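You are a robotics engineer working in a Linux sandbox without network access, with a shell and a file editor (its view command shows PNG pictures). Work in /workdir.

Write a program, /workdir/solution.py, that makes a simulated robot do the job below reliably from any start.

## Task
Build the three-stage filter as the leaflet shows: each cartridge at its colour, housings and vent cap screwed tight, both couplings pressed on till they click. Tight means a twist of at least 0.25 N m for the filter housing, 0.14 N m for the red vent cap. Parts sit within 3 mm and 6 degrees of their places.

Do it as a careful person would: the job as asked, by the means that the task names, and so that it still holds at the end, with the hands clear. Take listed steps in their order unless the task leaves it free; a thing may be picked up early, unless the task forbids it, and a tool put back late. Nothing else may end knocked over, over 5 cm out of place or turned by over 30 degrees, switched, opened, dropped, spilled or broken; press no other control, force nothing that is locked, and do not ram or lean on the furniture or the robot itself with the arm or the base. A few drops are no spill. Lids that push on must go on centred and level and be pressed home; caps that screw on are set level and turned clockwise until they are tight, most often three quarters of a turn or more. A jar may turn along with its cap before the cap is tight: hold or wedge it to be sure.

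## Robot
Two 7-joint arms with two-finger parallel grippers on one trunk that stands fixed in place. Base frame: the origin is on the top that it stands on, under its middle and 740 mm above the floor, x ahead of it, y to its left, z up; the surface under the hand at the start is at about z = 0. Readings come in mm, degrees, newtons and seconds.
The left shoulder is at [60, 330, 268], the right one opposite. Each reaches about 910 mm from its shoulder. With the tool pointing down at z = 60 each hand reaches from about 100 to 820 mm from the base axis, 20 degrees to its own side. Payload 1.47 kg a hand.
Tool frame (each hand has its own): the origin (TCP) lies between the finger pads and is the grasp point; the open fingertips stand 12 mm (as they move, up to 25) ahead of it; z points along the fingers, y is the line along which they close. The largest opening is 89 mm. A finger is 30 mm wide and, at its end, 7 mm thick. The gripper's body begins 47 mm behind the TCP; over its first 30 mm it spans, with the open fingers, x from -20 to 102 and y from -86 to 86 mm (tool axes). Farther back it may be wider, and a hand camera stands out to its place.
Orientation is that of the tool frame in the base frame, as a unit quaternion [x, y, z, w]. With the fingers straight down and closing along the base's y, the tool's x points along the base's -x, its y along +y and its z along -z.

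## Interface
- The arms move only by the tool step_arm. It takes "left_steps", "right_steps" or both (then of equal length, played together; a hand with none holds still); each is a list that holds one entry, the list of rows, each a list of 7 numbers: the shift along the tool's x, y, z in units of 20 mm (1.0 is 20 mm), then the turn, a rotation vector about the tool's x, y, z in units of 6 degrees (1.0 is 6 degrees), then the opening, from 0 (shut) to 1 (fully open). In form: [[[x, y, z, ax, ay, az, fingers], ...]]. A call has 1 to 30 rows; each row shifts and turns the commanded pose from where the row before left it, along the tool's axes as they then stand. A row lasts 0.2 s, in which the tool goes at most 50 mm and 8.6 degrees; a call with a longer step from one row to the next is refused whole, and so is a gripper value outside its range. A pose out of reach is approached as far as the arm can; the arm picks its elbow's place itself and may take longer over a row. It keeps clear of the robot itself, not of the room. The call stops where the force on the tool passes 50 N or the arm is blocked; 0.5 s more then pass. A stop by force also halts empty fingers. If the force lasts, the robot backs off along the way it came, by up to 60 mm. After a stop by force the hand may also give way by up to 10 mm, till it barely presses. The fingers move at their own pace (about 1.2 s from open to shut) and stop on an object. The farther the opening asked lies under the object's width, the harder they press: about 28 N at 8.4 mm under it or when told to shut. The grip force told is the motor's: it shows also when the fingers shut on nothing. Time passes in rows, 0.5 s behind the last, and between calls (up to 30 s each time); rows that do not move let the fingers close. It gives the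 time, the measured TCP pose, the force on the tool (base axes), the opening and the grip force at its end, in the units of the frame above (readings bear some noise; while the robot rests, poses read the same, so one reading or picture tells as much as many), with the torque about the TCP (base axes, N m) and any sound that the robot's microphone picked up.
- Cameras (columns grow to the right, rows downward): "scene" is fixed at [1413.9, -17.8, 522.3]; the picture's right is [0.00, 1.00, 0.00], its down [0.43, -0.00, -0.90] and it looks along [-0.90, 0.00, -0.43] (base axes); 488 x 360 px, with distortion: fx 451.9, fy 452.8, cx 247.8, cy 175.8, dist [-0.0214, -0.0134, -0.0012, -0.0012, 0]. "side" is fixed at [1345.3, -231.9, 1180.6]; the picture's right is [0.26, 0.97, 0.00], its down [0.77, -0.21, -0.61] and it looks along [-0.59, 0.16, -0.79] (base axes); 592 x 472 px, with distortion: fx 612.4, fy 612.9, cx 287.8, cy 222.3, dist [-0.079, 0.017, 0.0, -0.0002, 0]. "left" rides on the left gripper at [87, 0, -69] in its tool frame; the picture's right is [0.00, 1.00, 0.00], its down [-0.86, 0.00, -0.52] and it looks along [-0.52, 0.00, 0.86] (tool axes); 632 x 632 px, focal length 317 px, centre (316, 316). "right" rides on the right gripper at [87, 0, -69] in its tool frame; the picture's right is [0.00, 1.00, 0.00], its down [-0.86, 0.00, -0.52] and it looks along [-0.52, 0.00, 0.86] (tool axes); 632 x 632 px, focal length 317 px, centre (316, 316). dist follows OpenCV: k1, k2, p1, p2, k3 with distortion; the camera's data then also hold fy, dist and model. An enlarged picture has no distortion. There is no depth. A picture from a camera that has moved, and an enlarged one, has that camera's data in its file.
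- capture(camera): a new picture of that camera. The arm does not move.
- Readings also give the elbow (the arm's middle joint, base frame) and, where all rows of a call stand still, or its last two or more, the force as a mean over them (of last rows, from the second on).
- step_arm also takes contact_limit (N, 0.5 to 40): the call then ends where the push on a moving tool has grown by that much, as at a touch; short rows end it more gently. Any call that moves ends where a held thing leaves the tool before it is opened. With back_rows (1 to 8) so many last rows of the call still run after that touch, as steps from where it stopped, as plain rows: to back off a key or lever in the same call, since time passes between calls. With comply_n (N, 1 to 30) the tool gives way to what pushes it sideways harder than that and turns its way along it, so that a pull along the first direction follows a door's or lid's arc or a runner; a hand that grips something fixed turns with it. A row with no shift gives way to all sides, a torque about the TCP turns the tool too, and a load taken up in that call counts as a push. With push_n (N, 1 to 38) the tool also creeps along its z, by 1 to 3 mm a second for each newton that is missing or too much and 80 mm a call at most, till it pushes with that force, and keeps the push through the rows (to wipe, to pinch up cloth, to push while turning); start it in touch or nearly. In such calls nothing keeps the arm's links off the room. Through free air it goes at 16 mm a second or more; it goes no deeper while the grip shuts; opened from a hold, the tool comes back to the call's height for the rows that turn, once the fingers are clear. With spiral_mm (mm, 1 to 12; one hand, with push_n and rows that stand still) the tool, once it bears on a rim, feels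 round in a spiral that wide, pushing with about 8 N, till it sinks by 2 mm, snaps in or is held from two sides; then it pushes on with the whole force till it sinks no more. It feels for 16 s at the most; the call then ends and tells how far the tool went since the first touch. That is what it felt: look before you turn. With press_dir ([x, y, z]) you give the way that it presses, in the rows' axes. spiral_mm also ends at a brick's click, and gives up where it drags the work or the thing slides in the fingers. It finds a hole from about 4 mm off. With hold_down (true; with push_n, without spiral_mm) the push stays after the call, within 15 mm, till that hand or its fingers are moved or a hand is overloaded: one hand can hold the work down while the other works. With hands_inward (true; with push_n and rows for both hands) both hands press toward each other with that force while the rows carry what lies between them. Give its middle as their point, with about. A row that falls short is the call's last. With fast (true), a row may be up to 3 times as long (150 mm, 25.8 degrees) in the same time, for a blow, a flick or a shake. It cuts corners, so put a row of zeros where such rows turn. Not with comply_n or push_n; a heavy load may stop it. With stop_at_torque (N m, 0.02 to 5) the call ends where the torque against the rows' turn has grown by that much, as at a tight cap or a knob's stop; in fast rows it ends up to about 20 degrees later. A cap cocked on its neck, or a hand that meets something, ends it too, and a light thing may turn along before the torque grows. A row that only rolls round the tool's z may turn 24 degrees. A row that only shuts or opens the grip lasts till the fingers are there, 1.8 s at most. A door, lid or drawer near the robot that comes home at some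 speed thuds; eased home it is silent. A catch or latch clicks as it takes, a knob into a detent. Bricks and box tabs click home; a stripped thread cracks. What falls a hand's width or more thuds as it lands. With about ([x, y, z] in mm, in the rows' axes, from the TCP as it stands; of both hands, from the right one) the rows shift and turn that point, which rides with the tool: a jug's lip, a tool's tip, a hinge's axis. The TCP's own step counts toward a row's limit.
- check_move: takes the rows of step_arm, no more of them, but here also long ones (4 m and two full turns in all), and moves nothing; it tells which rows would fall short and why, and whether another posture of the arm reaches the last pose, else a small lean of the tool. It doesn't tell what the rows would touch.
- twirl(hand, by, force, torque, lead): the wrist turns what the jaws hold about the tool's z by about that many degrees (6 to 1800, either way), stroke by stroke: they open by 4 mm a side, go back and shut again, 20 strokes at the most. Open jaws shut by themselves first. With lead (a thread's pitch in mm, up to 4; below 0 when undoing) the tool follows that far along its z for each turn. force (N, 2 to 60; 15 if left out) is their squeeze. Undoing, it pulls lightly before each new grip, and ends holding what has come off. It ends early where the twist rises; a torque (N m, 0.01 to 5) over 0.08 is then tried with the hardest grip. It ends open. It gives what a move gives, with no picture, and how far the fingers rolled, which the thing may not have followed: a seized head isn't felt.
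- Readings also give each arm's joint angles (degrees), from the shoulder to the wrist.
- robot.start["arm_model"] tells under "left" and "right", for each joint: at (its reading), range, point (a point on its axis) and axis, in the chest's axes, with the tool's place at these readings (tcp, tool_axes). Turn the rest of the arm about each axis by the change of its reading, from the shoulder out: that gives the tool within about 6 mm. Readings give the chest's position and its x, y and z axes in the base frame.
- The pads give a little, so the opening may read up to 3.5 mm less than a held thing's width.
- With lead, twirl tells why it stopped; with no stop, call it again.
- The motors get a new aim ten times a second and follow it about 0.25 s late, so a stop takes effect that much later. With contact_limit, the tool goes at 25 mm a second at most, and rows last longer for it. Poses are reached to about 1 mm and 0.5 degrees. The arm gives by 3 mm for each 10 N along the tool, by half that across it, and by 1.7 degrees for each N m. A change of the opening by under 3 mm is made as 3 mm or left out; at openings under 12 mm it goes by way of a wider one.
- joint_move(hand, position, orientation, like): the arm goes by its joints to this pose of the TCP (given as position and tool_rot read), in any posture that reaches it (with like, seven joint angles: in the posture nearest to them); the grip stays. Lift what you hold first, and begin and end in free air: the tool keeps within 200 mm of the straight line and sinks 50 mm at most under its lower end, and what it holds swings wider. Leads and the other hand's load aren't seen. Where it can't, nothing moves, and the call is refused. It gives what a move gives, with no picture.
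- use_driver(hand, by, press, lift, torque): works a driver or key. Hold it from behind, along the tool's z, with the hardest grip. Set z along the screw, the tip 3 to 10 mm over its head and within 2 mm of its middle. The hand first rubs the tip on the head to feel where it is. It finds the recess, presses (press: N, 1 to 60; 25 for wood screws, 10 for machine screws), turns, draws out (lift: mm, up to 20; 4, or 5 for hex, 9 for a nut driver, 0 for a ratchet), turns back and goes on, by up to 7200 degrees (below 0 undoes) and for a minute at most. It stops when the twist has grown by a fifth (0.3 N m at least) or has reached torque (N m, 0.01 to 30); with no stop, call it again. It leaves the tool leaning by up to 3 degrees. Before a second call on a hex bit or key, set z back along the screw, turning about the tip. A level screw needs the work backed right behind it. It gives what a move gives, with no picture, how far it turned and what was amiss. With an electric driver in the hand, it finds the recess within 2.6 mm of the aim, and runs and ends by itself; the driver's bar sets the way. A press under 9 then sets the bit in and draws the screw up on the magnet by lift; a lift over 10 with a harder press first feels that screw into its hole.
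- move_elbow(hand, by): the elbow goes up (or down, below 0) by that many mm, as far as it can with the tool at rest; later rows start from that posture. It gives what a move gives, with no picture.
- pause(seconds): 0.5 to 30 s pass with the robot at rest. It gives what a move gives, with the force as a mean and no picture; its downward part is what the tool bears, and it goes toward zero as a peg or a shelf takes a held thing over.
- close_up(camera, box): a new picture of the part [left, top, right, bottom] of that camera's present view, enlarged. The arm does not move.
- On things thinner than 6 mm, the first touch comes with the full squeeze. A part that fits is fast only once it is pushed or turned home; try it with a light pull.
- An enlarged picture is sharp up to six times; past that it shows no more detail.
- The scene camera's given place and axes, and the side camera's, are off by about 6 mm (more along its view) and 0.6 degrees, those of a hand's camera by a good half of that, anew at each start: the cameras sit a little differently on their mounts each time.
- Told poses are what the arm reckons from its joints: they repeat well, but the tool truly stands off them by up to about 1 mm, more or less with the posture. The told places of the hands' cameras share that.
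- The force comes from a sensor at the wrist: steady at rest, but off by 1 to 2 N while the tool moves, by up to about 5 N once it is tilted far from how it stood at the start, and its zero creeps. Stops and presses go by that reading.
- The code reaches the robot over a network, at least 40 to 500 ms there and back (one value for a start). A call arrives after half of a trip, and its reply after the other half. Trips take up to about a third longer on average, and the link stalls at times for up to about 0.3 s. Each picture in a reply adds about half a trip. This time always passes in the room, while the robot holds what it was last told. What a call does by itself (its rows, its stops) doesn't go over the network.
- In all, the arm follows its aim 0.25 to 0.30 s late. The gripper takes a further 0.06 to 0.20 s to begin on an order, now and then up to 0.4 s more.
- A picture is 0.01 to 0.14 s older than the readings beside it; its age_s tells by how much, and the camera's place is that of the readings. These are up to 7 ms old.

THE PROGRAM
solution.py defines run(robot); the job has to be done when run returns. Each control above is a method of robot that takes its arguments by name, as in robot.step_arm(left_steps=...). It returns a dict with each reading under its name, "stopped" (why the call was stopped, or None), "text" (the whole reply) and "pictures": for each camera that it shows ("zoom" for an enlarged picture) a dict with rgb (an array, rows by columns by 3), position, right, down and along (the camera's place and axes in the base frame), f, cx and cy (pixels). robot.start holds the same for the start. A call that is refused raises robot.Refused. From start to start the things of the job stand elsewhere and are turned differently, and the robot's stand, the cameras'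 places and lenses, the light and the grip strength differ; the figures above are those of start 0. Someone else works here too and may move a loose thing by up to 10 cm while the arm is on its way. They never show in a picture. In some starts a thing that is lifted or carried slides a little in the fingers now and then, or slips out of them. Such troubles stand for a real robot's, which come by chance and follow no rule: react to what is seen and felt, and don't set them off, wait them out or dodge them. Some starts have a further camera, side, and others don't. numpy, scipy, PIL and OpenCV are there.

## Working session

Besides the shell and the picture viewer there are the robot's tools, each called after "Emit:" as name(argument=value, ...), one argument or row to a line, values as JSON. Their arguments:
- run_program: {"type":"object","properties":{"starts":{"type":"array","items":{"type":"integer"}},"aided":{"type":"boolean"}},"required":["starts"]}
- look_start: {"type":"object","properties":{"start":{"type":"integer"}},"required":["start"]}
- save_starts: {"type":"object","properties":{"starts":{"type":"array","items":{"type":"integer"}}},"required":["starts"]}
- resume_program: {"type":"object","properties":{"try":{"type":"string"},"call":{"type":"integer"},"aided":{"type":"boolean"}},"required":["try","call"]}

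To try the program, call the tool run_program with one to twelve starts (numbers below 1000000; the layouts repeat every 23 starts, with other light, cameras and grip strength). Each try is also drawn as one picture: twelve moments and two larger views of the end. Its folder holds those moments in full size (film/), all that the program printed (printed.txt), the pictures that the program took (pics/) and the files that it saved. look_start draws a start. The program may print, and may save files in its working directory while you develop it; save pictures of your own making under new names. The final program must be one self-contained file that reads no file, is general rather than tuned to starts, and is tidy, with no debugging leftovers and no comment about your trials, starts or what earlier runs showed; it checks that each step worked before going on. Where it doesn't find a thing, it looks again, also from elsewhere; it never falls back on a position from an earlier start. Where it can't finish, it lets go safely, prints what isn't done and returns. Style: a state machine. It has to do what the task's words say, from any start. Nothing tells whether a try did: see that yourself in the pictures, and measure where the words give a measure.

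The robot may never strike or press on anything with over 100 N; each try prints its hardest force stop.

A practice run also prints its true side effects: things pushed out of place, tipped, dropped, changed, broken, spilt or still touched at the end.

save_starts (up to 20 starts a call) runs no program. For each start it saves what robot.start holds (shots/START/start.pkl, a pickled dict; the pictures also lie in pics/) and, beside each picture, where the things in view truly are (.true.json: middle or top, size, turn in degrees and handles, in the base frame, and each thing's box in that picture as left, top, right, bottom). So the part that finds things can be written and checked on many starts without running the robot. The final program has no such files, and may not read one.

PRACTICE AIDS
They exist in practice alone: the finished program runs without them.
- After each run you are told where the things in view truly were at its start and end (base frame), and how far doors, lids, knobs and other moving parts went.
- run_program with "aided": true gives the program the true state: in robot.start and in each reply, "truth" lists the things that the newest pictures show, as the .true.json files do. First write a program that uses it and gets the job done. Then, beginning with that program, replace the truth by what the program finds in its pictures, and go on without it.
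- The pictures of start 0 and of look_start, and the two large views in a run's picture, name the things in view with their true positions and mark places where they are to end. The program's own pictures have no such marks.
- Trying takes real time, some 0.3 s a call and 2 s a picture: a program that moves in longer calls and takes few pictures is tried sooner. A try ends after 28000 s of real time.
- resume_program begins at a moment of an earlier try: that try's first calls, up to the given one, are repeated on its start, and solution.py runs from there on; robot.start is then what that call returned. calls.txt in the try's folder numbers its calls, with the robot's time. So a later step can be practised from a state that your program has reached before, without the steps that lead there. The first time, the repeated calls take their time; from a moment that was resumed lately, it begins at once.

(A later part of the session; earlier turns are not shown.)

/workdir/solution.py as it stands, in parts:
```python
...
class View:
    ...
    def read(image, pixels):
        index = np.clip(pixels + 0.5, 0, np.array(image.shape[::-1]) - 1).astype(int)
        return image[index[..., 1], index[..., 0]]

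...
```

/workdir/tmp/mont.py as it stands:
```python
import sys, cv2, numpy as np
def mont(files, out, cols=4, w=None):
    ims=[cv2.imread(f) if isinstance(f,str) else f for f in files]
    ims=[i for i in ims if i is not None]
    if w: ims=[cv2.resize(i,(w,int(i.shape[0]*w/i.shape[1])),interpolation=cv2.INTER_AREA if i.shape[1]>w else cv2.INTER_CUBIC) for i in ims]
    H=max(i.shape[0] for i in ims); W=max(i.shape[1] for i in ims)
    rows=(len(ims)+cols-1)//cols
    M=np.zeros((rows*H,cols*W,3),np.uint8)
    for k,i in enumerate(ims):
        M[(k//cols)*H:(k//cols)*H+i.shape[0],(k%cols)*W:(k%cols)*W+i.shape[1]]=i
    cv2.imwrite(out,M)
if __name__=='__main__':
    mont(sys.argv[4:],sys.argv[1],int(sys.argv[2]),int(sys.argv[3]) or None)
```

View /workdir/tmp/ends_091.png

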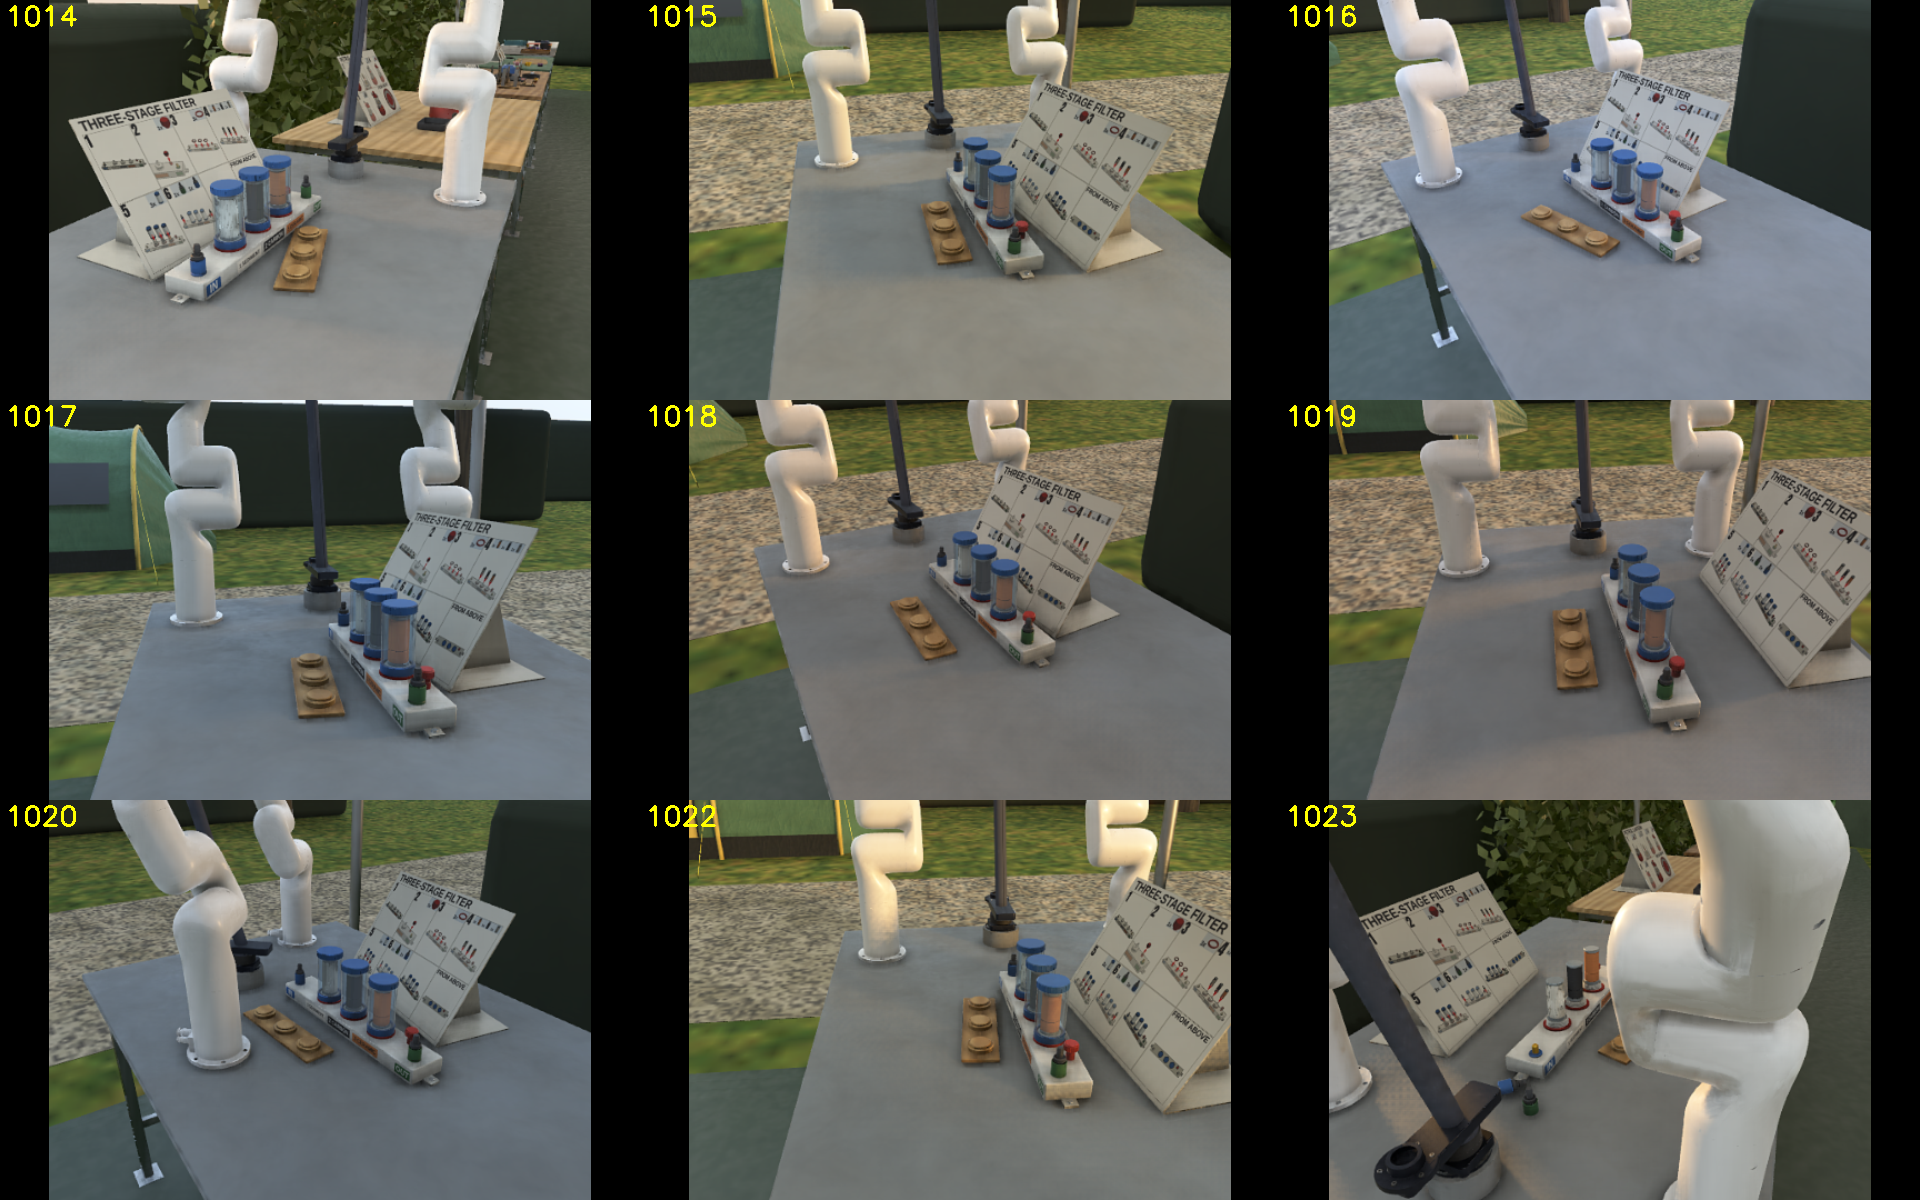

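Emit:
run_program(
  starts=[1024,1025,1026,1027,1028,1029,1030,1031,1032,1033,1034,1035],
  aided=false,
)

```text
start 1024: the program ran to its end; ended at 1791 s after 850 calls; force stops 0; side effects: none; picture: runs/095_start1024/film.png
truly, at the start (base frame, mm): red seal ring middle [279.0, -101.0, 21.0], turned 13.0 degrees; white sediment cartridge middle [121.0, -150.0, 42.0], turned -27.0 degrees; red seal ring middle [362.0, -81.0, 21.0], turned 13.0 degrees; black carbon cartridge middle [348.0, -211.0, 42.0], turned 144.0 degrees; red seal ring middle [445.0, -62.0, 21.0], turned 13.0 degrees; orange ceramic cartridge middle [171.0, -262.0, 42.0], turned 29.0 degrees; filter housing middle [792.0, 49.0, 29.0], turned -141.0 degrees; filter housing middle [841.0, -89.0, 29.0], turned -61.0 degrees; filter housing middle [725.0, -127.0, 29.0], turned -88.0 degrees; blue hose coupling middle [192.0, 93.0, 13.0], turned 10.0 degrees; green hose coupling middle [203.0, 154.0, 24.0], turned -33.0 degrees; red vent cap middle [527.0, -218.0, 10.0], turned -47.0 degrees; filter leaflet middle [574.0, 305.0, 133.0], turned 7.0 degrees; seal board middle [362.0, -81.0, 11.0], turned 13.0 degrees
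truly, at the end (base frame, mm): red seal ring middle [450.0, 39.0, 37.0], turned -60.0 degrees; white sediment cartridge middle [360.0, 41.0, 93.0], turned -57.0 degrees; red seal ring middle [360.0, 40.0, 37.0], turned -76.0 degrees; black carbon cartridge middle [450.0, 40.0, 93.0], turned 142.0 degrees; red seal ring middle [540.0, 40.0, 37.0], turned 106.0 degrees; orange ceramic cartridge middle [540.0, 39.0, 93.0], turned -152.0 degrees; filter housing middle [360.0, 40.0, 96.0], turned -45.0 degrees; filter housing middle [540.0, 40.0, 96.0], turned -128.0 degrees; filter housing middle [450.0, 40.0, 96.0], turned -64.0 degrees; blue hose coupling middle [250.0, 28.0, 63.0], turned -133.0 degrees; green hose coupling middle [650.0, 28.0, 63.0], turned 104.0 degrees; red vent cap middle [607.0, 60.0, 56.0], turned 44.0 degrees

start 1025: the program ran to its end; ended at 1858 s after 884 calls; force stops 0; side effects: none; picture: runs/095_start1025/film.png
truly, at the start (base frame, mm): red seal ring middle [361.0, -121.0, 21.0], turned 4.0 degrees; white sediment cartridge middle [74.0, -113.0, 42.0], turned 24.0 degrees; red seal ring middle [446.0, -115.0, 21.0], turned 4.0 degrees; black carbon cartridge middle [278.0, -71.0, 42.0], turned -79.0 degrees; red seal ring middle [530.0, -110.0, 21.0], turned 4.0 degrees; orange ceramic cartridge middle [179.0, -166.0, 42.0], turned -56.0 degrees; filter housing middle [782.0, 118.0, 29.0], turned -101.0 degrees; filter housing middle [792.0, -141.0, 29.0], turned 75.0 degrees; filter housing middle [682.0, -203.0, 29.0], turned 109.0 degrees; blue hose coupling middle [146.0, 35.0, 13.0], turned 131.0 degrees; green hose coupling middle [204.0, 83.0, 13.0], turned -102.0 degrees; red vent cap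 middle [501.0, -215.0, 10.0], turned -101.0 degrees; filter leaflet middle [429.0, 251.0, 133.0], turned 0.0 degrees; seal board middle [446.0, -115.0, 11.0], turned 4.0 degrees
truly, at the end (base frame, mm): red seal ring middle [361.0, 40.0, 37.0], turned -37.0 degrees; white sediment cartridge middle [360.0, 40.0, 93.0], turned -54.0 degrees; red seal ring middle [540.0, 41.0, 37.0], turned -147.0 degrees; black carbon cartridge middle [449.0, 40.0, 93.0], turned -76.0 degrees; red seal ring middle [450.0, 41.0, 37.0], turned -75.0 degrees; orange ceramic cartridge middle [540.0, 39.0, 93.0], turned -103.0 degrees; filter housing middle [540.0, 40.0, 96.0], turned -81.0 degrees; filter housing middle [450.0, 40.0, 96.0], turned -65.0 degrees; filter housing middle [360.0, 40.0, 96.0], turned -28.0 degrees; blue hose coupling middle [250.0, 28.0, 63.0], turned 150.0 degrees; green hose coupling middle [650.0, 28.0, 63.0], turned -119.0 degrees; red vent cap middle [607.0, 60.0, 56.0], turned -87.0 degrees

start 1026: the program ran to its end; ended at 1992 s after 856 calls; force stops 0; side effects: none; picture: runs/095_start1026/film.png
truly, at the start (base frame, mm): red seal ring middle [141.0, -198.0, 21.0], turned -40.0 degrees; white sediment cartridge middle [319.0, 109.0, 42.0], turned 29.0 degrees; red seal ring middle [206.0, -253.0, 21.0], turned -40.0 degrees; black carbon cartridge middle [82.0, -89.0, 42.0], turned 101.0 degrees; red seal ring middle [271.0, -307.0, 21.0], turned -40.0 degrees; orange ceramic cartridge middle [97.0, -6.0, 42.0], turned -88.0 degrees; filter housing middle [699.0, -375.0, 29.0], turned -177.0 degrees; filter housing middle [616.0, -497.0, 29.0], turned -133.0 degrees; filter housing middle [464.0, -438.0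, 29.0], turned 40.0 degrees; blue hose coupling middle [231.0, 67.0, 13.0], turned 167.0 degrees; green hose coupling middle [90.0, 134.0, 13.0], turned 98.0 degrees; red vent cap middle [234.0, -448.0, 10.0], turned 47.0 degrees; filter leaflet middle [589.0, -54.0, 133.0], turned -40.0 degrees
truly, at the end (base frame, mm): red seal ring middle [410.0, -212.0, 37.0], turned 153.0 degrees; white sediment cartridge middle [282.0, -84.0, 93.0], turned 29.0 degrees; red seal ring middle [346.0, -148.0, 37.0], turned -130.0 degrees; black carbon cartridge middle [347.0, -149.0, 93.0], turned -129.0 degrees; red seal ring middle [283.0, -85.0, 37.0], turned 65.0 degrees; orange ceramic cartridge middle [410.0, -213.0, 93.0], turned -178.0 degrees; filter housing middle [283.0, -85.0, 96.0], turned 104.0 degrees; filter housing middle [347.0, -148.0, 96.0], turned -48.0 degrees; filter housing middle [410.0, -212.0, 96.0], turned -62.0 degrees; blue hose coupling middle [197.0, -15.0, 63.0], turned 88.0 degrees; green hose coupling middle [479.0, -298.0, 63.0], turned -90.0 degrees; red vent cap middle [472.0, -245.0, 56.0], turned -66.0 degrees

start 1027: the program ran to its end; ended at 2223 s after 861 calls; force stops 0; side effects: none; picture: runs/095_start1027/film.png
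truly, at the start (base frame, mm): red seal ring middle [234.0, 364.0, 21.0], turned -129.0 degrees; white sediment cartridge middle [509.0, 470.0, 42.0], turned 140.0 degrees; red seal ring middle [180.0, 298.0, 21.0], turned -129.0 degrees; black carbon cartridge middle [318.0, 468.0, 42.0], turned -7.0 degrees; red seal ring middle [127.0, 232.0, 21.0], turned -129.0 degrees; orange ceramic cartridge middle [408.0, 376.0, 42.0], turned -155.0 degrees; filter housing middle [153.0, -94.0, 57.0], turned -132.0 degrees; filter housing middle [-92.0, 146.0, 29.0], turned -119.0 degrees; filter housing middle [65.0, 95.0, 29.0], turned -30.0 degrees; blue hose coupling middle [442.0, 433.0, 13.0], turned 55.0 degrees; green hose coupling middle [574.0, 433.0, 24.0], turned -101.0 degrees; red vent cap middle [130.0, 130.0, 10.0], turned -23.0 degrees; filter leaflet middle [430.0, 28.0, 133.0], turned -144.0 degrees; seal board middle [180.0, 298.0, 11.0], turned -129.0 degrees
truly, at the end (base frame, mm): red seal ring middle [275.0, 148.0, 37.0], turned -11.0 degrees; white sediment cartridge middle [339.0, 212.0, 93.0], turned 139.0 degrees; red seal ring middle [340.0, 212.0, 37.0], turned -39.0 degrees; black carbon cartridge middle [276.0, 149.0, 93.0], turned -9.0 degrees; red seal ring middle [213.0, 85.0, 37.0], turned 171.0 degrees; orange ceramic cartridge middle [212.0, 85.0, 93.0], turned -159.0 degrees; filter housing middle [212.0, 85.0, 96.0], turned -175.0 degrees; filter housing middle [276.0, 148.0, 96.0], turned -122.0 degrees; filter housing middle [339.0, 212.0, 96.0], turned 105.0 degrees; blue hose coupling middle [409.0, 298.0, 63.0], turned 76.0 degrees; green hose coupling middle [126.0, 16.0, 63.0], turned 8.0 degrees; red vent cap middle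 [179.0, 23.0, 56.0], turned 58.0 degrees

start 1028: the program ran to its end; ended at 1779 s after 857 calls; force stops 0; side effects: none; picture: runs/095_start1028/film.png
truly, at the start (base frame, mm): red seal ring middle [373.0, -139.0, 21.0], turned -31.0 degrees; white sediment cartridge middle [108.0, -127.0, 42.0], turned -14.0 degrees; red seal ring middle [446.0, -183.0, 21.0], turned -31.0 degrees; black carbon cartridge middle [263.0, -228.0, 42.0], turned -112.0 degrees; red seal ring middle [519.0, -228.0, 21.0], turned -31.0 degrees; orange ceramic cartridge middle [207.0, -42.0, 42.0], turned 132.0 degrees; filter housing middle [804.0, -49.0, 29.0], turned -173.0 degrees; filter housing middle [803.0, -217.0, 29.0], turned 117.0 degrees; filter housing middle [640.0, -238.0, 29.0], turned 113.0 degrees; blue hose coupling middle [185.0, 189.0, 13.0], turned -11.0 degrees; green hose coupling middle [212.0, 93.0, 24.0], turned -16.0 degrees; red vent cap middle [626.0, -133.0, 10.0], turned 16.0 degrees; filter leaflet middle [559.0, 188.0, 133.0], turned 14.0 degrees; seal board middle [446.0, -183.0, 11.0], turned -31.0 degrees
truly, at the end (base frame, mm): red seal ring middle [450.0, -10.0, 37.0], turned 29.0 degrees; white sediment cartridge middle [360.0, -10.0, 93.0], turned -45.0 degrees; red seal ring middle [540.0, -10.0, 37.0], turned 34.0 degrees; black carbon cartridge middle [450.0, -9.0, 93.0], turned -157.0 degrees; red seal ring middle [359.0, -10.0, 37.0], turned -1.0 degrees; orange ceramic cartridge middle [540.0, -10.0, 93.0], turned 42.0 degrees; filter housing middle [450.0, -10.0, 96.0], turned -52.0 degrees; filter housing middle [540.0, -10.0, 96.0], turned -61.0 degrees; filter housing middle [360.0,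 -10.0, 96.0], turned -36.0 degrees; blue hose coupling middle [250.0, -22.0, 63.0], turned 134.0 degrees; green hose coupling middle [650.0, -22.0, 63.0], turned -67.0 degrees; red vent cap middle [607.0, 10.0, 56.0], turned -135.0 degrees
fetch_ring: the ring doesn't lean on its peg

start 1029: the program ran to its end; ended at 1800 s after 816 calls; force stops 0; side effects: none; picture: runs/095_start1029/film.png
truly, at the start (base frame, mm): red seal ring middle [547.0, 160.0, 21.0], turned -160.0 degrees; white sediment cartridge middle [849.0, 127.0, 42.0], turned -164.0 degrees; red seal ring middle [467.0, 131.0, 21.0], turned -160.0 degrees; black carbon cartridge middle [687.0, 223.0, 42.0], turned -122.0 degrees; red seal ring middle [387.0, 103.0, 21.0], turned -160.0 degrees; orange ceramic cartridge middle [712.0, 102.0, 42.0], turned -45.0 degrees; filter housing middle [131.0, 4.0, 29.0], turned -161.0 degrees; filter housing middle [60.0, 175.0, 29.0], turned 87.0 degrees; filter housing middle [232.0, 148.0, 29.0], turned 104.0 degrees; blue hose coupling middle [767.0, -70.0, 13.0], turned -161.0 degrees; green hose coupling middle [828.0, -13.0, 24.0], turned -159.0 degrees; red vent cap middle [401.0, 262.0, 10.0], turned -100.0 degrees; filter leaflet middle [460.0, -192.0, 133.0], turned 160.0 degrees; seal board middle [467.0, 131.0, 11.0], turned -160.0 degrees
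truly, at the end (base frame, mm): red seal ring middle [500.0, 10.0, 37.0], turned -139.0 degrees; white sediment cartridge middle [590.0, 11.0, 93.0], turned 168.0 degrees; red seal ring middle [589.0, 10.0, 37.0], turned 19.0 degrees; black carbon cartridge middle [500.0, 10.0, 93.0], turned -119.0 degrees; red seal ring middle [410.0, 10.0, 37.0], turned 104.0 degrees; orange ceramic cartridge middle [410.0, 10.0, 93.0], turned 75.0 degrees; filter housing middle [410.0, 10.0, 96.0], turned 104.0 degrees; filter housing middle [590.0, 10.0, 96.0], turned 51.0 degrees; filter housing middle [500.0, 10.0, 96.0], turned 148.0 degrees; blue hose coupling middle [700.0, 22.0, 63.0], turned -100.0 degrees; green hose coupling middle [300.0, 22.0, 63.0], turned -69.0 degrees; red vent cap middle [343.0, -10.0, 56.0], turned -122.0 degrees

start 1030: the program ran to its end; ended at 1977 s after 902 calls; force stops 0; side effects: none; picture: runs/095_start1030/film.png
truly, at the start (base frame, mm): red seal ring middle [366.0, -104.0, 21.0], turned -11.0 degrees; white sediment cartridge middle [67.0, -91.0, 42.0], turned 19.0 degrees; red seal ring middle [450.0, -121.0, 21.0], turned -11.0 degrees; black carbon cartridge middle [272.0, -76.0, 42.0], turned -14.0 degrees; red seal ring middle [533.0, -138.0, 21.0], turned -11.0 degrees; orange ceramic cartridge middle [159.0, -42.0, 42.0], turned -86.0 degrees; filter housing middle [760.0, 151.0, 29.0], turned 165.0 degrees; filter housing middle [768.0, 39.0, 29.0], turned 18.0 degrees; filter housing middle [779.0, -59.0, 29.0], turned -176.0 degrees; blue hose coupling middle [298.0, 172.0, 13.0], turned 38.0 degrees; green hose coupling middle [133.0, 42.0, 13.0], turned 145.0 degrees; red vent cap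 middle [578.0, -30.0, 10.0], turned -180.0 degrees; seal board middle [450.0, -121.0, 11.0], turned -11.0 degrees; filter leaflet middle [449.0, 326.0, 133.0], turned -3.0 degrees
truly, at the end (base frame, mm): red seal ring middle [360.0, 40.0, 37.0], turned -104.0 degrees; white sediment cartridge middle [360.0, 40.0, 93.0], turned -175.0 degrees; red seal ring middle [539.0, 40.0, 37.0], turned 51.0 degrees; black carbon cartridge middle [451.0, 40.0, 93.0], turned -13.0 degrees; red seal ring middle [450.0, 40.0, 37.0], turned -56.0 degrees; orange ceramic cartridge middle [540.0, 40.0, 93.0], turned -133.0 degrees; filter housing middle [360.0, 40.0, 96.0], turned -91.0 degrees; filter housing middle [450.0, 40.0, 96.0], turned -77.0 degrees; filter housing middle [540.0, 40.0, 96.0], turned -95.0 degrees; blue hose coupling middle [250.0, 28.0, 63.0], turned -75.0 degrees; green hose coupling middle [650.0, 28.0, 63.0], turned -75.0 degrees; red vent cap middle [607.0, 60.0, 56.0], turned -70.0 degrees
fetch: the fingers didn't get the vent cap
fetch_ring: the ring doesn't lean on its peg

start 1031: the program ran to its end; ended at 1979 s after 891 calls; force stops 0; side effects: none; picture: runs/095_start1031/film.png
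truly, at the start (base frame, mm): red seal ring middle [245.0, -189.0, 21.0], turned -44.0 degrees; white sediment cartridge middle [106.0, 162.0, 42.0], turned 151.0 degrees; red seal ring middle [306.0, -248.0, 21.0], turned -44.0 degrees; black carbon cartridge middle [101.0, -187.0, 42.0], turned -87.0 degrees; red seal ring middle [368.0, -306.0, 21.0], turned -44.0 degrees; orange ceramic cartridge middle [141.0, -17.0, 42.0], turned 119.0 degrees; filter housing middle [672.0, -436.0, 29.0], turned 89.0 degrees; filter housing middle [550.0, -524.0, 29.0], turned -110.0 degrees; filter housing middle [406.0, -494.0, 29.0], turned -107.0 degrees; blue hose coupling middle [158.0, 104.0, 13.0], turned 102.0 degrees; green hose coupling middle [243.0, 56.0, 13.0], turned 143.0 degrees; red vent cap middle [359.0, -422.0, 10.0], turned 120.0 degrees; seal board middle [306.0, -248.0, 11.0], turned -44.0 degrees; filter leaflet middle [565.0, 31.0, 133.0], turned -46.0 degrees
truly, at the end (base frame, mm): red seal ring middle [347.0, -149.0, 37.0], turned 48.0 degrees; white sediment cartridge middle [283.0, -85.0, 93.0], turned 44.0 degrees; red seal ring middle [410.0, -212.0, 37.0], turned 98.0 degrees; black carbon cartridge middle [346.0, -148.0, 93.0], turned -114.0 degrees; red seal ring middle [283.0, -85.0, 37.0], turned -130.0 degrees; orange ceramic cartridge middle [410.0, -212.0, 93.0], turned 13.0 degrees; filter housing middle [347.0, -148.0, 96.0], turned -73.0 degrees; filter housing middle [283.0, -85.0, 96.0], turned 131.0 degrees; filter housing middle [410.0, -212.0, 96.0], turned -92.0 degrees; blue hose coupling middle [197.0, -16.0, 63.0], turned 91.0 degrees; green hose coupling middle [480.0, -298.0, 63.0], turned -109.0 degrees; red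 vent cap middle [472.0, -245.0, 56.0], turned -120.0 degrees
fetch: the right hand was stopped: stopped in row 4 (right hand): the force on the tool changed by as much as was asked; the commanded pose now lies on the row's line, as far along as the tool got

start 1032: the program ran to its end; ended at 2084 s after 1038 calls; force stops 0; side effects: none; picture: runs/095_start1032/film.png
truly, at the start (base frame, mm): red seal ring middle [402.0, -127.0, 21.0], turned 8.0 degrees; white sediment cartridge middle [164.0, -179.0, 42.0], turned 116.0 degrees; red seal ring middle [486.0, -116.0, 21.0], turned 8.0 degrees; black carbon cartridge middle [404.0, -222.0, 42.0], turned 138.0 degrees; red seal ring middle [571.0, -104.0, 21.0], turned 8.0 degrees; orange ceramic cartridge middle [278.0, -19.0, 42.0], turned -20.0 degrees; filter housing middle [825.0, 5.0, 29.0], turned -2.0 degrees; filter housing middle [844.0, -114.0, 29.0], turned 56.0 degrees; filter housing middle [665.0, -45.0, 57.0], turned -6.0 degrees; blue hose coupling middle [256.0, 119.0, 13.0], turned -19.0 degrees; green hose coupling middle [258.0, 232.0, 13.0], turned 8.0 degrees; red vent cap middle [637.0, -216.0, 10.0], turned -125.0 degrees; filter leaflet middle [563.0, 256.0, 133.0], turned 1.0 degrees; seal board middle [486.0, -116.0, 11.0], turned 8.0 degrees
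truly, at the end (base frame, mm): red seal ring middle [450.0, 40.0, 37.0], turned -35.0 degrees; white sediment cartridge middle [360.0, 40.0, 93.0], turned 84.0 degrees; red seal ring middle [540.0, 40.0, 37.0], turned -145.0 degrees; black carbon cartridge middle [450.0, 40.0, 93.0], turned 167.0 degrees; red seal ring middle [360.0, 40.0, 37.0], turned -78.0 degrees; orange ceramic cartridge middle [540.0, 40.0, 93.0], turned -20.0 degrees; filter housing middle [540.0, 40.0, 96.0], turned 76.0 degrees; filter housing middle [450.0, 40.0, 96.0], turned 153.0 degrees; filter housing middle [360.0, 40.0, 96.0], turned -132.0 degrees; blue hose coupling middle [250.0, 28.0, 63.0], turned -72.0 degrees; green hose coupling middle [650.0, 28.0, 63.0], turned -121.0 degrees; red vent cap middle [607.0, 60.0, 56.0], turned -47.0 degrees
fetch: the right hand was stopped: stopped in row 13 (right hand): the force on the tool changed by as much as was asked; the commanded pose now lies on the row's line, as far along as the tool got
set_aside: what the right hand held has slipped out

start 1033: the program ran to its end; ended at 1906 s after 854 calls; force stops 1, the hardest at 50 N; side effects: none; picture: runs/095_start1033/film.png
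truly, at the start (base frame, mm): red seal ring middle [362.0, -181.0, 21.0], turned 8.0 degrees; white sediment cartridge middle [85.0, -28.0, 42.0], turned -5.0 degrees; red seal ring middle [446.0, -170.0, 21.0], turned 8.0 degrees; black carbon cartridge middle [348.0, -339.0, 42.0], turned 120.0 degrees; red seal ring middle [530.0, -158.0, 21.0], turned 8.0 degrees; orange ceramic cartridge middle [256.0, -81.0, 42.0], turned -98.0 degrees; filter housing middle [808.0, -68.0, 29.0], turned 128.0 degrees; filter housing middle [895.0, -183.0, 29.0], turned -179.0 degrees; filter housing middle [734.0, -230.0, 29.0], turned -170.0 degrees; blue hose coupling middle [177.0, -6.0, 13.0], turned -107.0 degrees; green hose coupling middle [144.0, 108.0, 13.0], turned 154.0 degrees; red vent cap middle [633.0, -241.0, 10.0], turned -24.0 degrees; filter leaflet middle [463.0, 144.0, 133.0], turned 3.0 degrees; seal board middle [446.0, -170.0, 11.0], turned 8.0 degrees
truly, at the end (base frame, mm): red seal ring middle [500.0, -11.0, 37.0], turned -51.0 degrees; white sediment cartridge middle [409.0, -10.0, 93.0], turned -112.0 degrees; red seal ring middle [589.0, -11.0, 37.0], turned 19.0 degrees; black carbon cartridge middle [499.0, -10.0, 93.0], turned 119.0 degrees; red seal ring middle [409.0, -10.0, 37.0], turned 22.0 degrees; orange ceramic cartridge middle [590.0, -11.0, 93.0], turned -160.0 degrees; filter housing middle [590.0, -10.0, 96.0], turned -56.0 degrees; filter housing middle [500.0, -10.0, 96.0], turned -63.0 degrees; filter housing middle [410.0, -10.0, 96.0], turned -141.0 degrees; blue hose coupling middle [300.0, -22.0, 63.0], turned -150.0 degrees; green hose coupling middle [700.0, -22.0, 63.0], turned -105.0 degrees; red vent cap middle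 [657.0, 10.0, 56.0], turned 15.0 degrees

start 1034: the program ran to its end; ended at 1996 s after 929 calls; force stops 0; side effects: none; picture: runs/095_start1034/film.png
truly, at the start (base frame, mm): red seal ring middle [429.0, -91.0, 21.0], turned -5.0 degrees; white sediment cartridge middle [93.0, -17.0, 42.0], turned -22.0 degrees; red seal ring middle [513.0, -98.0, 21.0], turned -5.0 degrees; black carbon cartridge middle [290.0, -136.0, 42.0], turned 151.0 degrees; red seal ring middle [598.0, -104.0, 21.0], turned -5.0 degrees; orange ceramic cartridge middle [289.0, -214.0, 42.0], turned -177.0 degrees; filter housing middle [824.0, -17.0, 29.0], turned 44.0 degrees; filter housing middle [851.0, -206.0, 29.0], turned -20.0 degrees; filter housing middle [626.0, -321.0, 29.0], turned 169.0 degrees; blue hose coupling middle [183.0, 135.0, 13.0], turned -88.0 degrees; green hose coupling middle [137.0, 62.0, 13.0], turned -108.0 degrees; red vent cap middle [568.0, -237.0, 10.0], turned -24.0 degrees; filter leaflet middle [564.0, 237.0, 133.0], turned -14.0 degrees; seal board middle [513.0, -98.0, 11.0], turned -5.0 degrees
truly, at the end (base frame, mm): red seal ring middle [590.0, -10.0, 37.0], turned 31.0 degrees; white sediment cartridge middle [410.0, -10.0, 93.0], turned 132.0 degrees; red seal ring middle [500.0, -11.0, 37.0], turned 129.0 degrees; black carbon cartridge middle [500.0, -10.0, 93.0], turned 153.0 degrees; red seal ring middle [410.0, -10.0, 37.0], turned -20.0 degrees; orange ceramic cartridge middle [590.0, -11.0, 93.0], turned -178.0 degrees; filter housing middle [500.0, -10.0, 96.0], turned 130.0 degrees; filter housing middle [590.0, -10.0, 96.0], turned -98.0 degrees; filter housing middle [410.0, -10.0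, 96.0], turned -137.0 degrees; blue hose coupling middle [300.0, -22.0, 63.0], turned -150.0 degrees; green hose coupling middle [700.0, -22.0, 63.0], turned -119.0 degrees; red vent cap middle [657.0, 10.0, 56.0], turned 59.0 degrees
fetch: the housing isn't where it was

start 1035: the program ran to its end; ended at 1955 s after 914 calls; force stops 0; side effects: none; picture: runs/095_start1035/film.png
truly, at the start (base frame, mm): red seal ring middle [430.0, -57.0, 21.0], turned -6.0 degrees; white sediment cartridge middle [168.0, -73.0, 42.0], turned 154.0 degrees; red seal ring middle [515.0, -66.0, 21.0], turned -6.0 degrees; black carbon cartridge middle [345.0, -19.0, 42.0], turned 165.0 degrees; red seal ring middle [599.0, -75.0, 21.0], turned -6.0 degrees; orange ceramic cartridge middle [247.0, -98.0, 42.0], turned -162.0 degrees; filter housing middle [857.0, 59.0, 29.0], turned -76.0 degrees; filter housing middle [871.0, -83.0, 29.0], turned -77.0 degrees; filter housing middle [745.0, -193.0, 29.0], turned 42.0 degrees; blue hose coupling middle [197.0, 36.0, 13.0], turned 46.0 degrees; green hose coupling middle [188.0, 241.0, 13.0], turned -109.0 degrees; red vent cap middle [600.0, -209.0, 10.0], turned -119.0 degrees; seal board middle [515.0, -66.0, 11.0], turned -6.0 degrees; filter leaflet middle [615.0, 300.0, 133.0], turned 12.0 degrees
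truly, at the end (base frame, mm): red seal ring middle [590.0, 40.0, 37.0], turned -79.0 degrees; white sediment cartridge middle [410.0, 41.0, 93.0], turned 106.0 degrees; red seal ring middle [499.0, 40.0, 37.0], turned 35.0 degrees; black carbon cartridge middle [500.0, 40.0, 93.0], turned -15.0 degrees; red seal ring middle [410.0, 41.0, 37.0], turned -103.0 degrees; orange ceramic cartridge middle [590.0, 40.0, 93.0], turned -165.0 degrees; filter housing middle [590.0, 40.0, 96.0], turned -119.0 degrees; filter housing middle [500.0, 40.0, 96.0], turned -108.0 degrees; filter housing middle [410.0, 40.0, 96.0], turned 134.0 degrees; blue hose coupling middle [300.0, 28.0, 63.0], turned 151.0 degrees; green hose coupling middle [700.0, 28.0, 63.0], turned -105.0 degrees; red vent cap middle [657.0, 60.0, 56.0], turned -170.0 degrees
```

```bash
cd /workdir && md5sum solution.py && python3 - <<'E'
import cv2, glob, sys, hashlib
sys.path.insert(0,'tmp')
from mont import mont
ims=[]
for s in range(1024,1036):
    d=f'runs/095_start{s}'
    print(s, hashlib.md5(open(d+'/solution.py','rb').read()).hexdigest()[:8], '|', ' ; '.join(l[:70] for l in open(d+'/printed.txt').read().splitlines()))
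    f=sorted(glob.glob(d+'/film/*.png'))[-1]
    im=cv2.imread(f)[:,49:591].copy(); cv2.putText(im,str(s),(5,25),0,0.9,(0,255,255),2); ims.append(im)
mont(ims,'tmp/ends_095.png',3)
E
python3 - <<'E'
import numpy as np
# true end positions as told: blue, green, white, black, orange, cap, housings, rings
T={
1024:((250,28),(650,28),(360,41),(450,40),(540,39),(607,60),[(360,40),(540,40),(450,40)],[(450,39),(360,40),(540,40)]),
1025:((250,28),(650,28),(360,40),(449,40),(540,39),(607,60),[(540,40),(450,40),(360,40)],[(361,40),(540,41),(450,41)]),
1026:((197,-15),(479,-298),(282,-84),(347,-149),(410,-213),(472,-245),[(283,-85),(347,-148),(410,-212)],[(410,-212),(346,-148),(283,-85)]),
1027:((409,298),(126,16),(339,212),(276,149),(212,85),(179,23),[(212,85),(276,148),(339,212)],[(275,148),(340,212),(213,85)]),
1028:((250,-22),(650,-22),(360,-10),(450,-9),(540,-10),(607,10),[(450,-10),(540,-10),(360,-10)],[(450,-10),(540,-10),(359,-10)]),
1029:((700,22),(300,22),(590,11),(500,10),(410,10),(343,-10),[(410,10),(590,10),(500,10)],[(500,10),(589,10),(410,10)]),
1030:((250,28),(650,28),(360,40),(451,40),(540,40),(607,60),[(360,40),(450,40),(540,40)],[(360,40),(539,40),(450,40)]),
1031:((197,-16),(480,-298),(283,-85),(346,-148),(410,-212),(472,-245),[(347,-148),(283,-85),(410,-212)],[(347,-149),(410,-212),(283,-85)]),
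1032:((250,28),(650,28),(360,40),(450,40),(540,40),(607,60),[(540,40),(450,40),(360,40)],[(450,40),(540,40),(360,40)]),
1033:((300,-22),(700,-22),(409,-10),(499,-10),(590,-11),(657,10),[(590,-10),(500,-10),(410,-10)],[(500,-11),(589,-11),(409,-10)]),
1034:((300,-22),(700,-22),(410,-10),(500,-10),(590,-11),(657,10),[(500,-10),(590,-10),(410,-10)],[(590,-10),(500,-11),(410,-10)]),
1035:((300,28),(700,28),(410,41),(500,40),(590,40),(657,60),[(590,40),(500,40),(410,40)],[(590,40),(499,40),(410,41)]),
}
for s,(b,g,w,k,o,c,H,R) in T.items():
    b,g=np.array(b,float),np.array(g,float); u=(g-b)/np.linalg.norm(g-b); v=np.array([-u[1],u[0]]); m=(b+g)/2+12*v
    P=lambda x,y:m+x*u+y*v
    e=[np.linalg.norm(np.array(p)-P(x,0)) for p,x in ((w,-90),(k,0),(o,90))]+[np.linalg.norm(np.array(c)-P(157,20))]
    for L in (H,R): e+=[min(np.linalg.norm(np.array(p)-P(x,0)) for p in L) for x in (-90,0,90)]
    print(s,'span %.1f'%np.linalg.norm(g-b),'worst %.1f mm'%max(e))
E
```

```text
d075158a1072308d050f4ee165b9733e  solution.py
1024 d075158a | 
1025 d075158a | 
1026 d075158a | 
1027 d075158a | 
1028 d075158a | fetch_ring: the ring doesn't lean on its peg
1029 d075158a | 
1030 d075158a | fetch: the fingers didn't get the vent cap ; fetch_ring: the ring doesn't lean on its peg
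1031 d075158a | fetch: the right hand was stopped: stopped in row 4 (right hand): the 
1032 d075158a | fetch: the right hand was stopped: stopped in row 13 (right hand): the ; set_aside: what the right hand held has slipped out
1033 d075158a | 
1034 d075158a | fetch: the housing isn't where it was
1035 d075158a | 
1024 span 400.0 worst 1.0 mm
1025 span 400.0 worst 1.0 mm
1026 span 399.5 worst 1.2 mm
1027 span 399.5 worst 1.1 mm
1028 span 400.0 worst 1.0 mm
1029 span 400.0 worst 1.0 mm
1030 span 400.0 worst 1.0 mm
1031 span 399.5 worst 1.1 mm
1032 span 400.0 worst 0.0 mm
1033 span 400.0 worst 1.4 mm
1034 span 400.0 worst 1.0 mm
1035 span 400.0 worst 1.0 mm
```

View /workdir/tmp/ends_095.png

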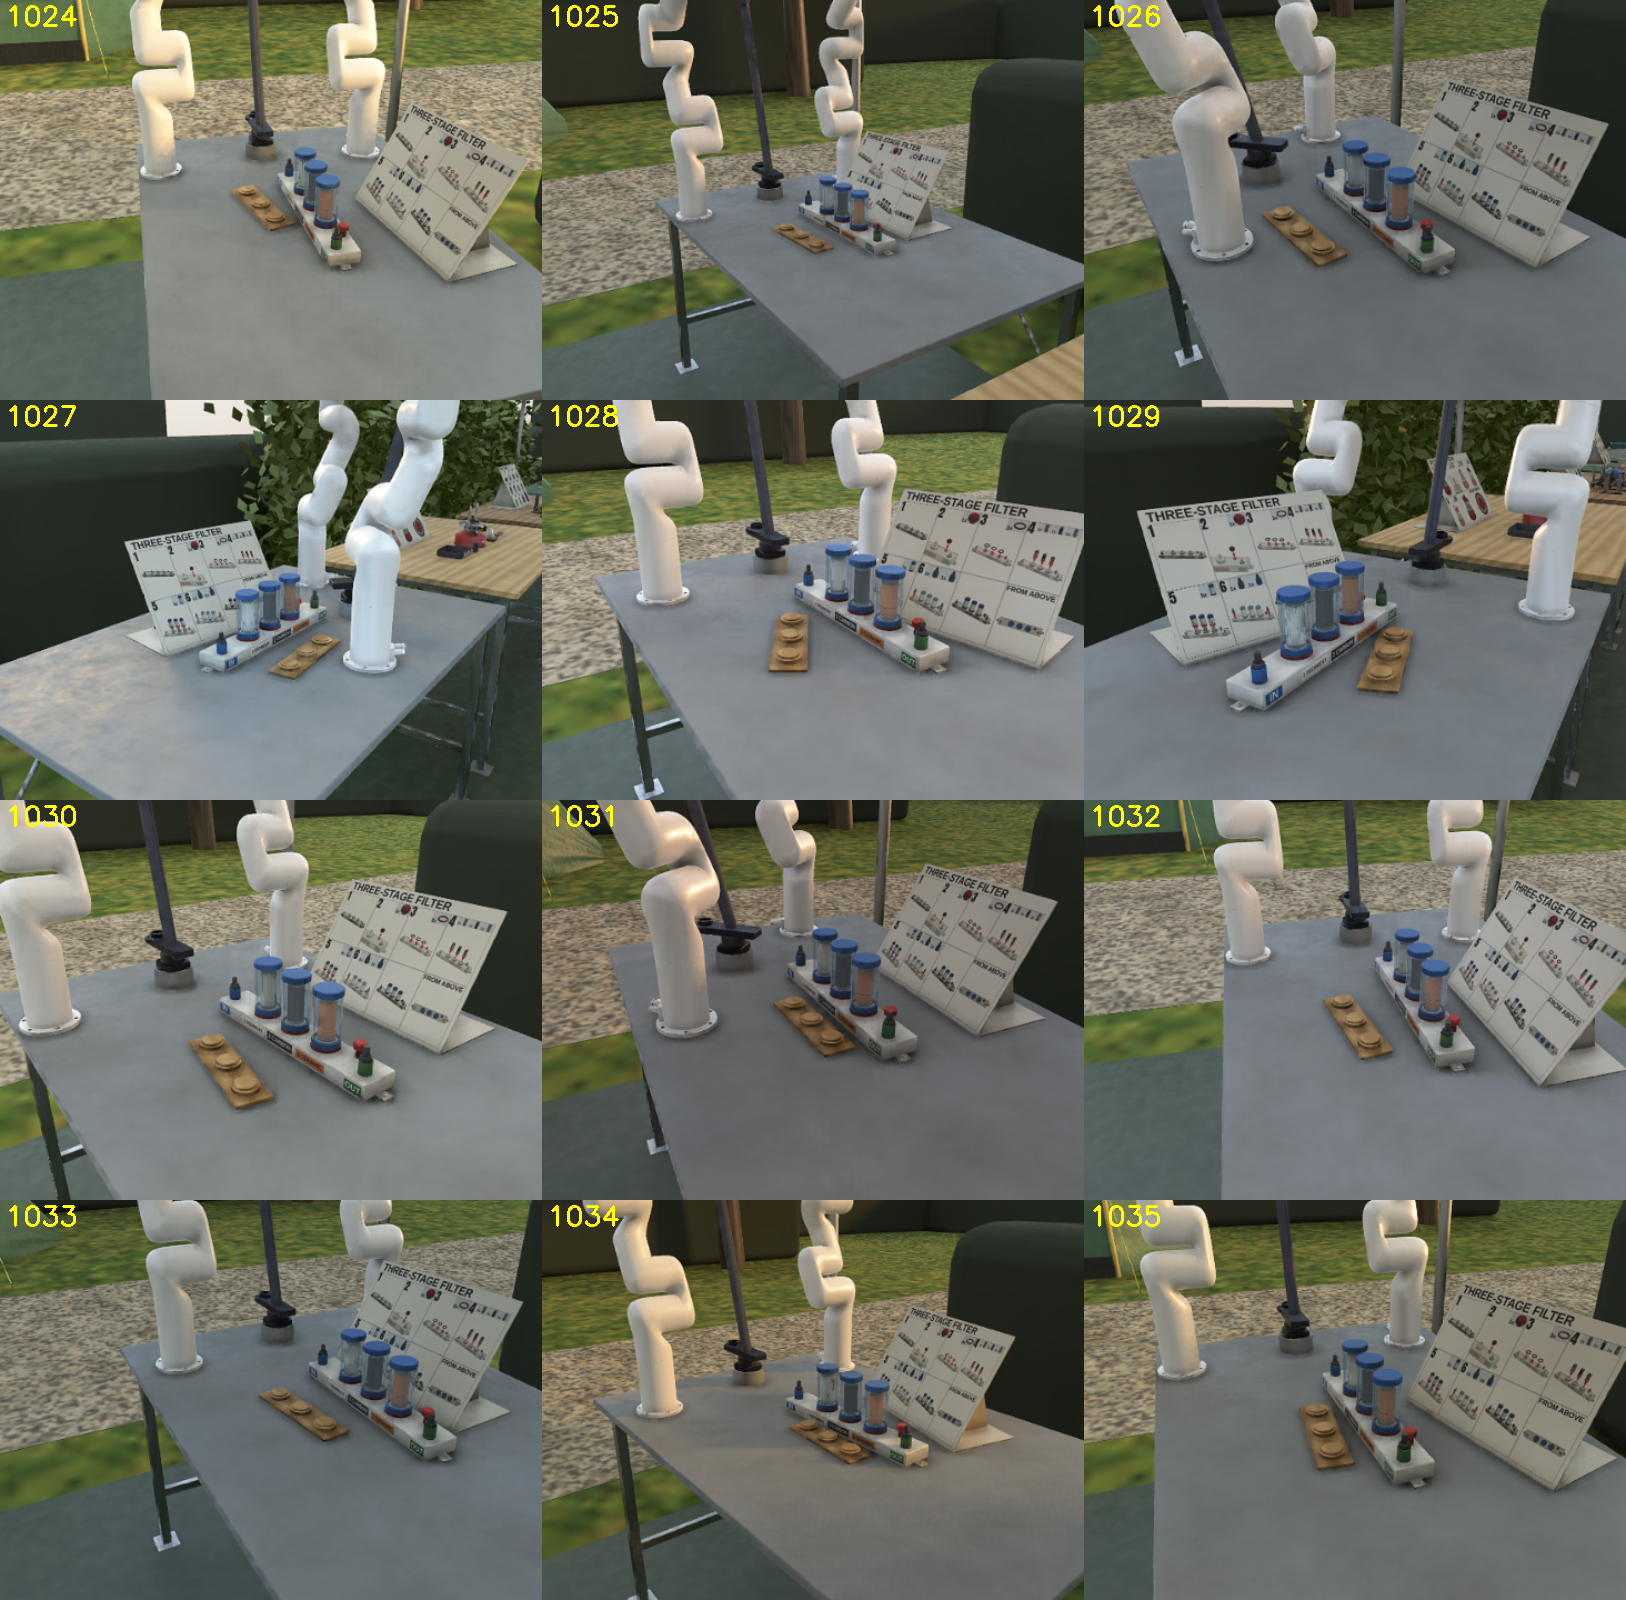

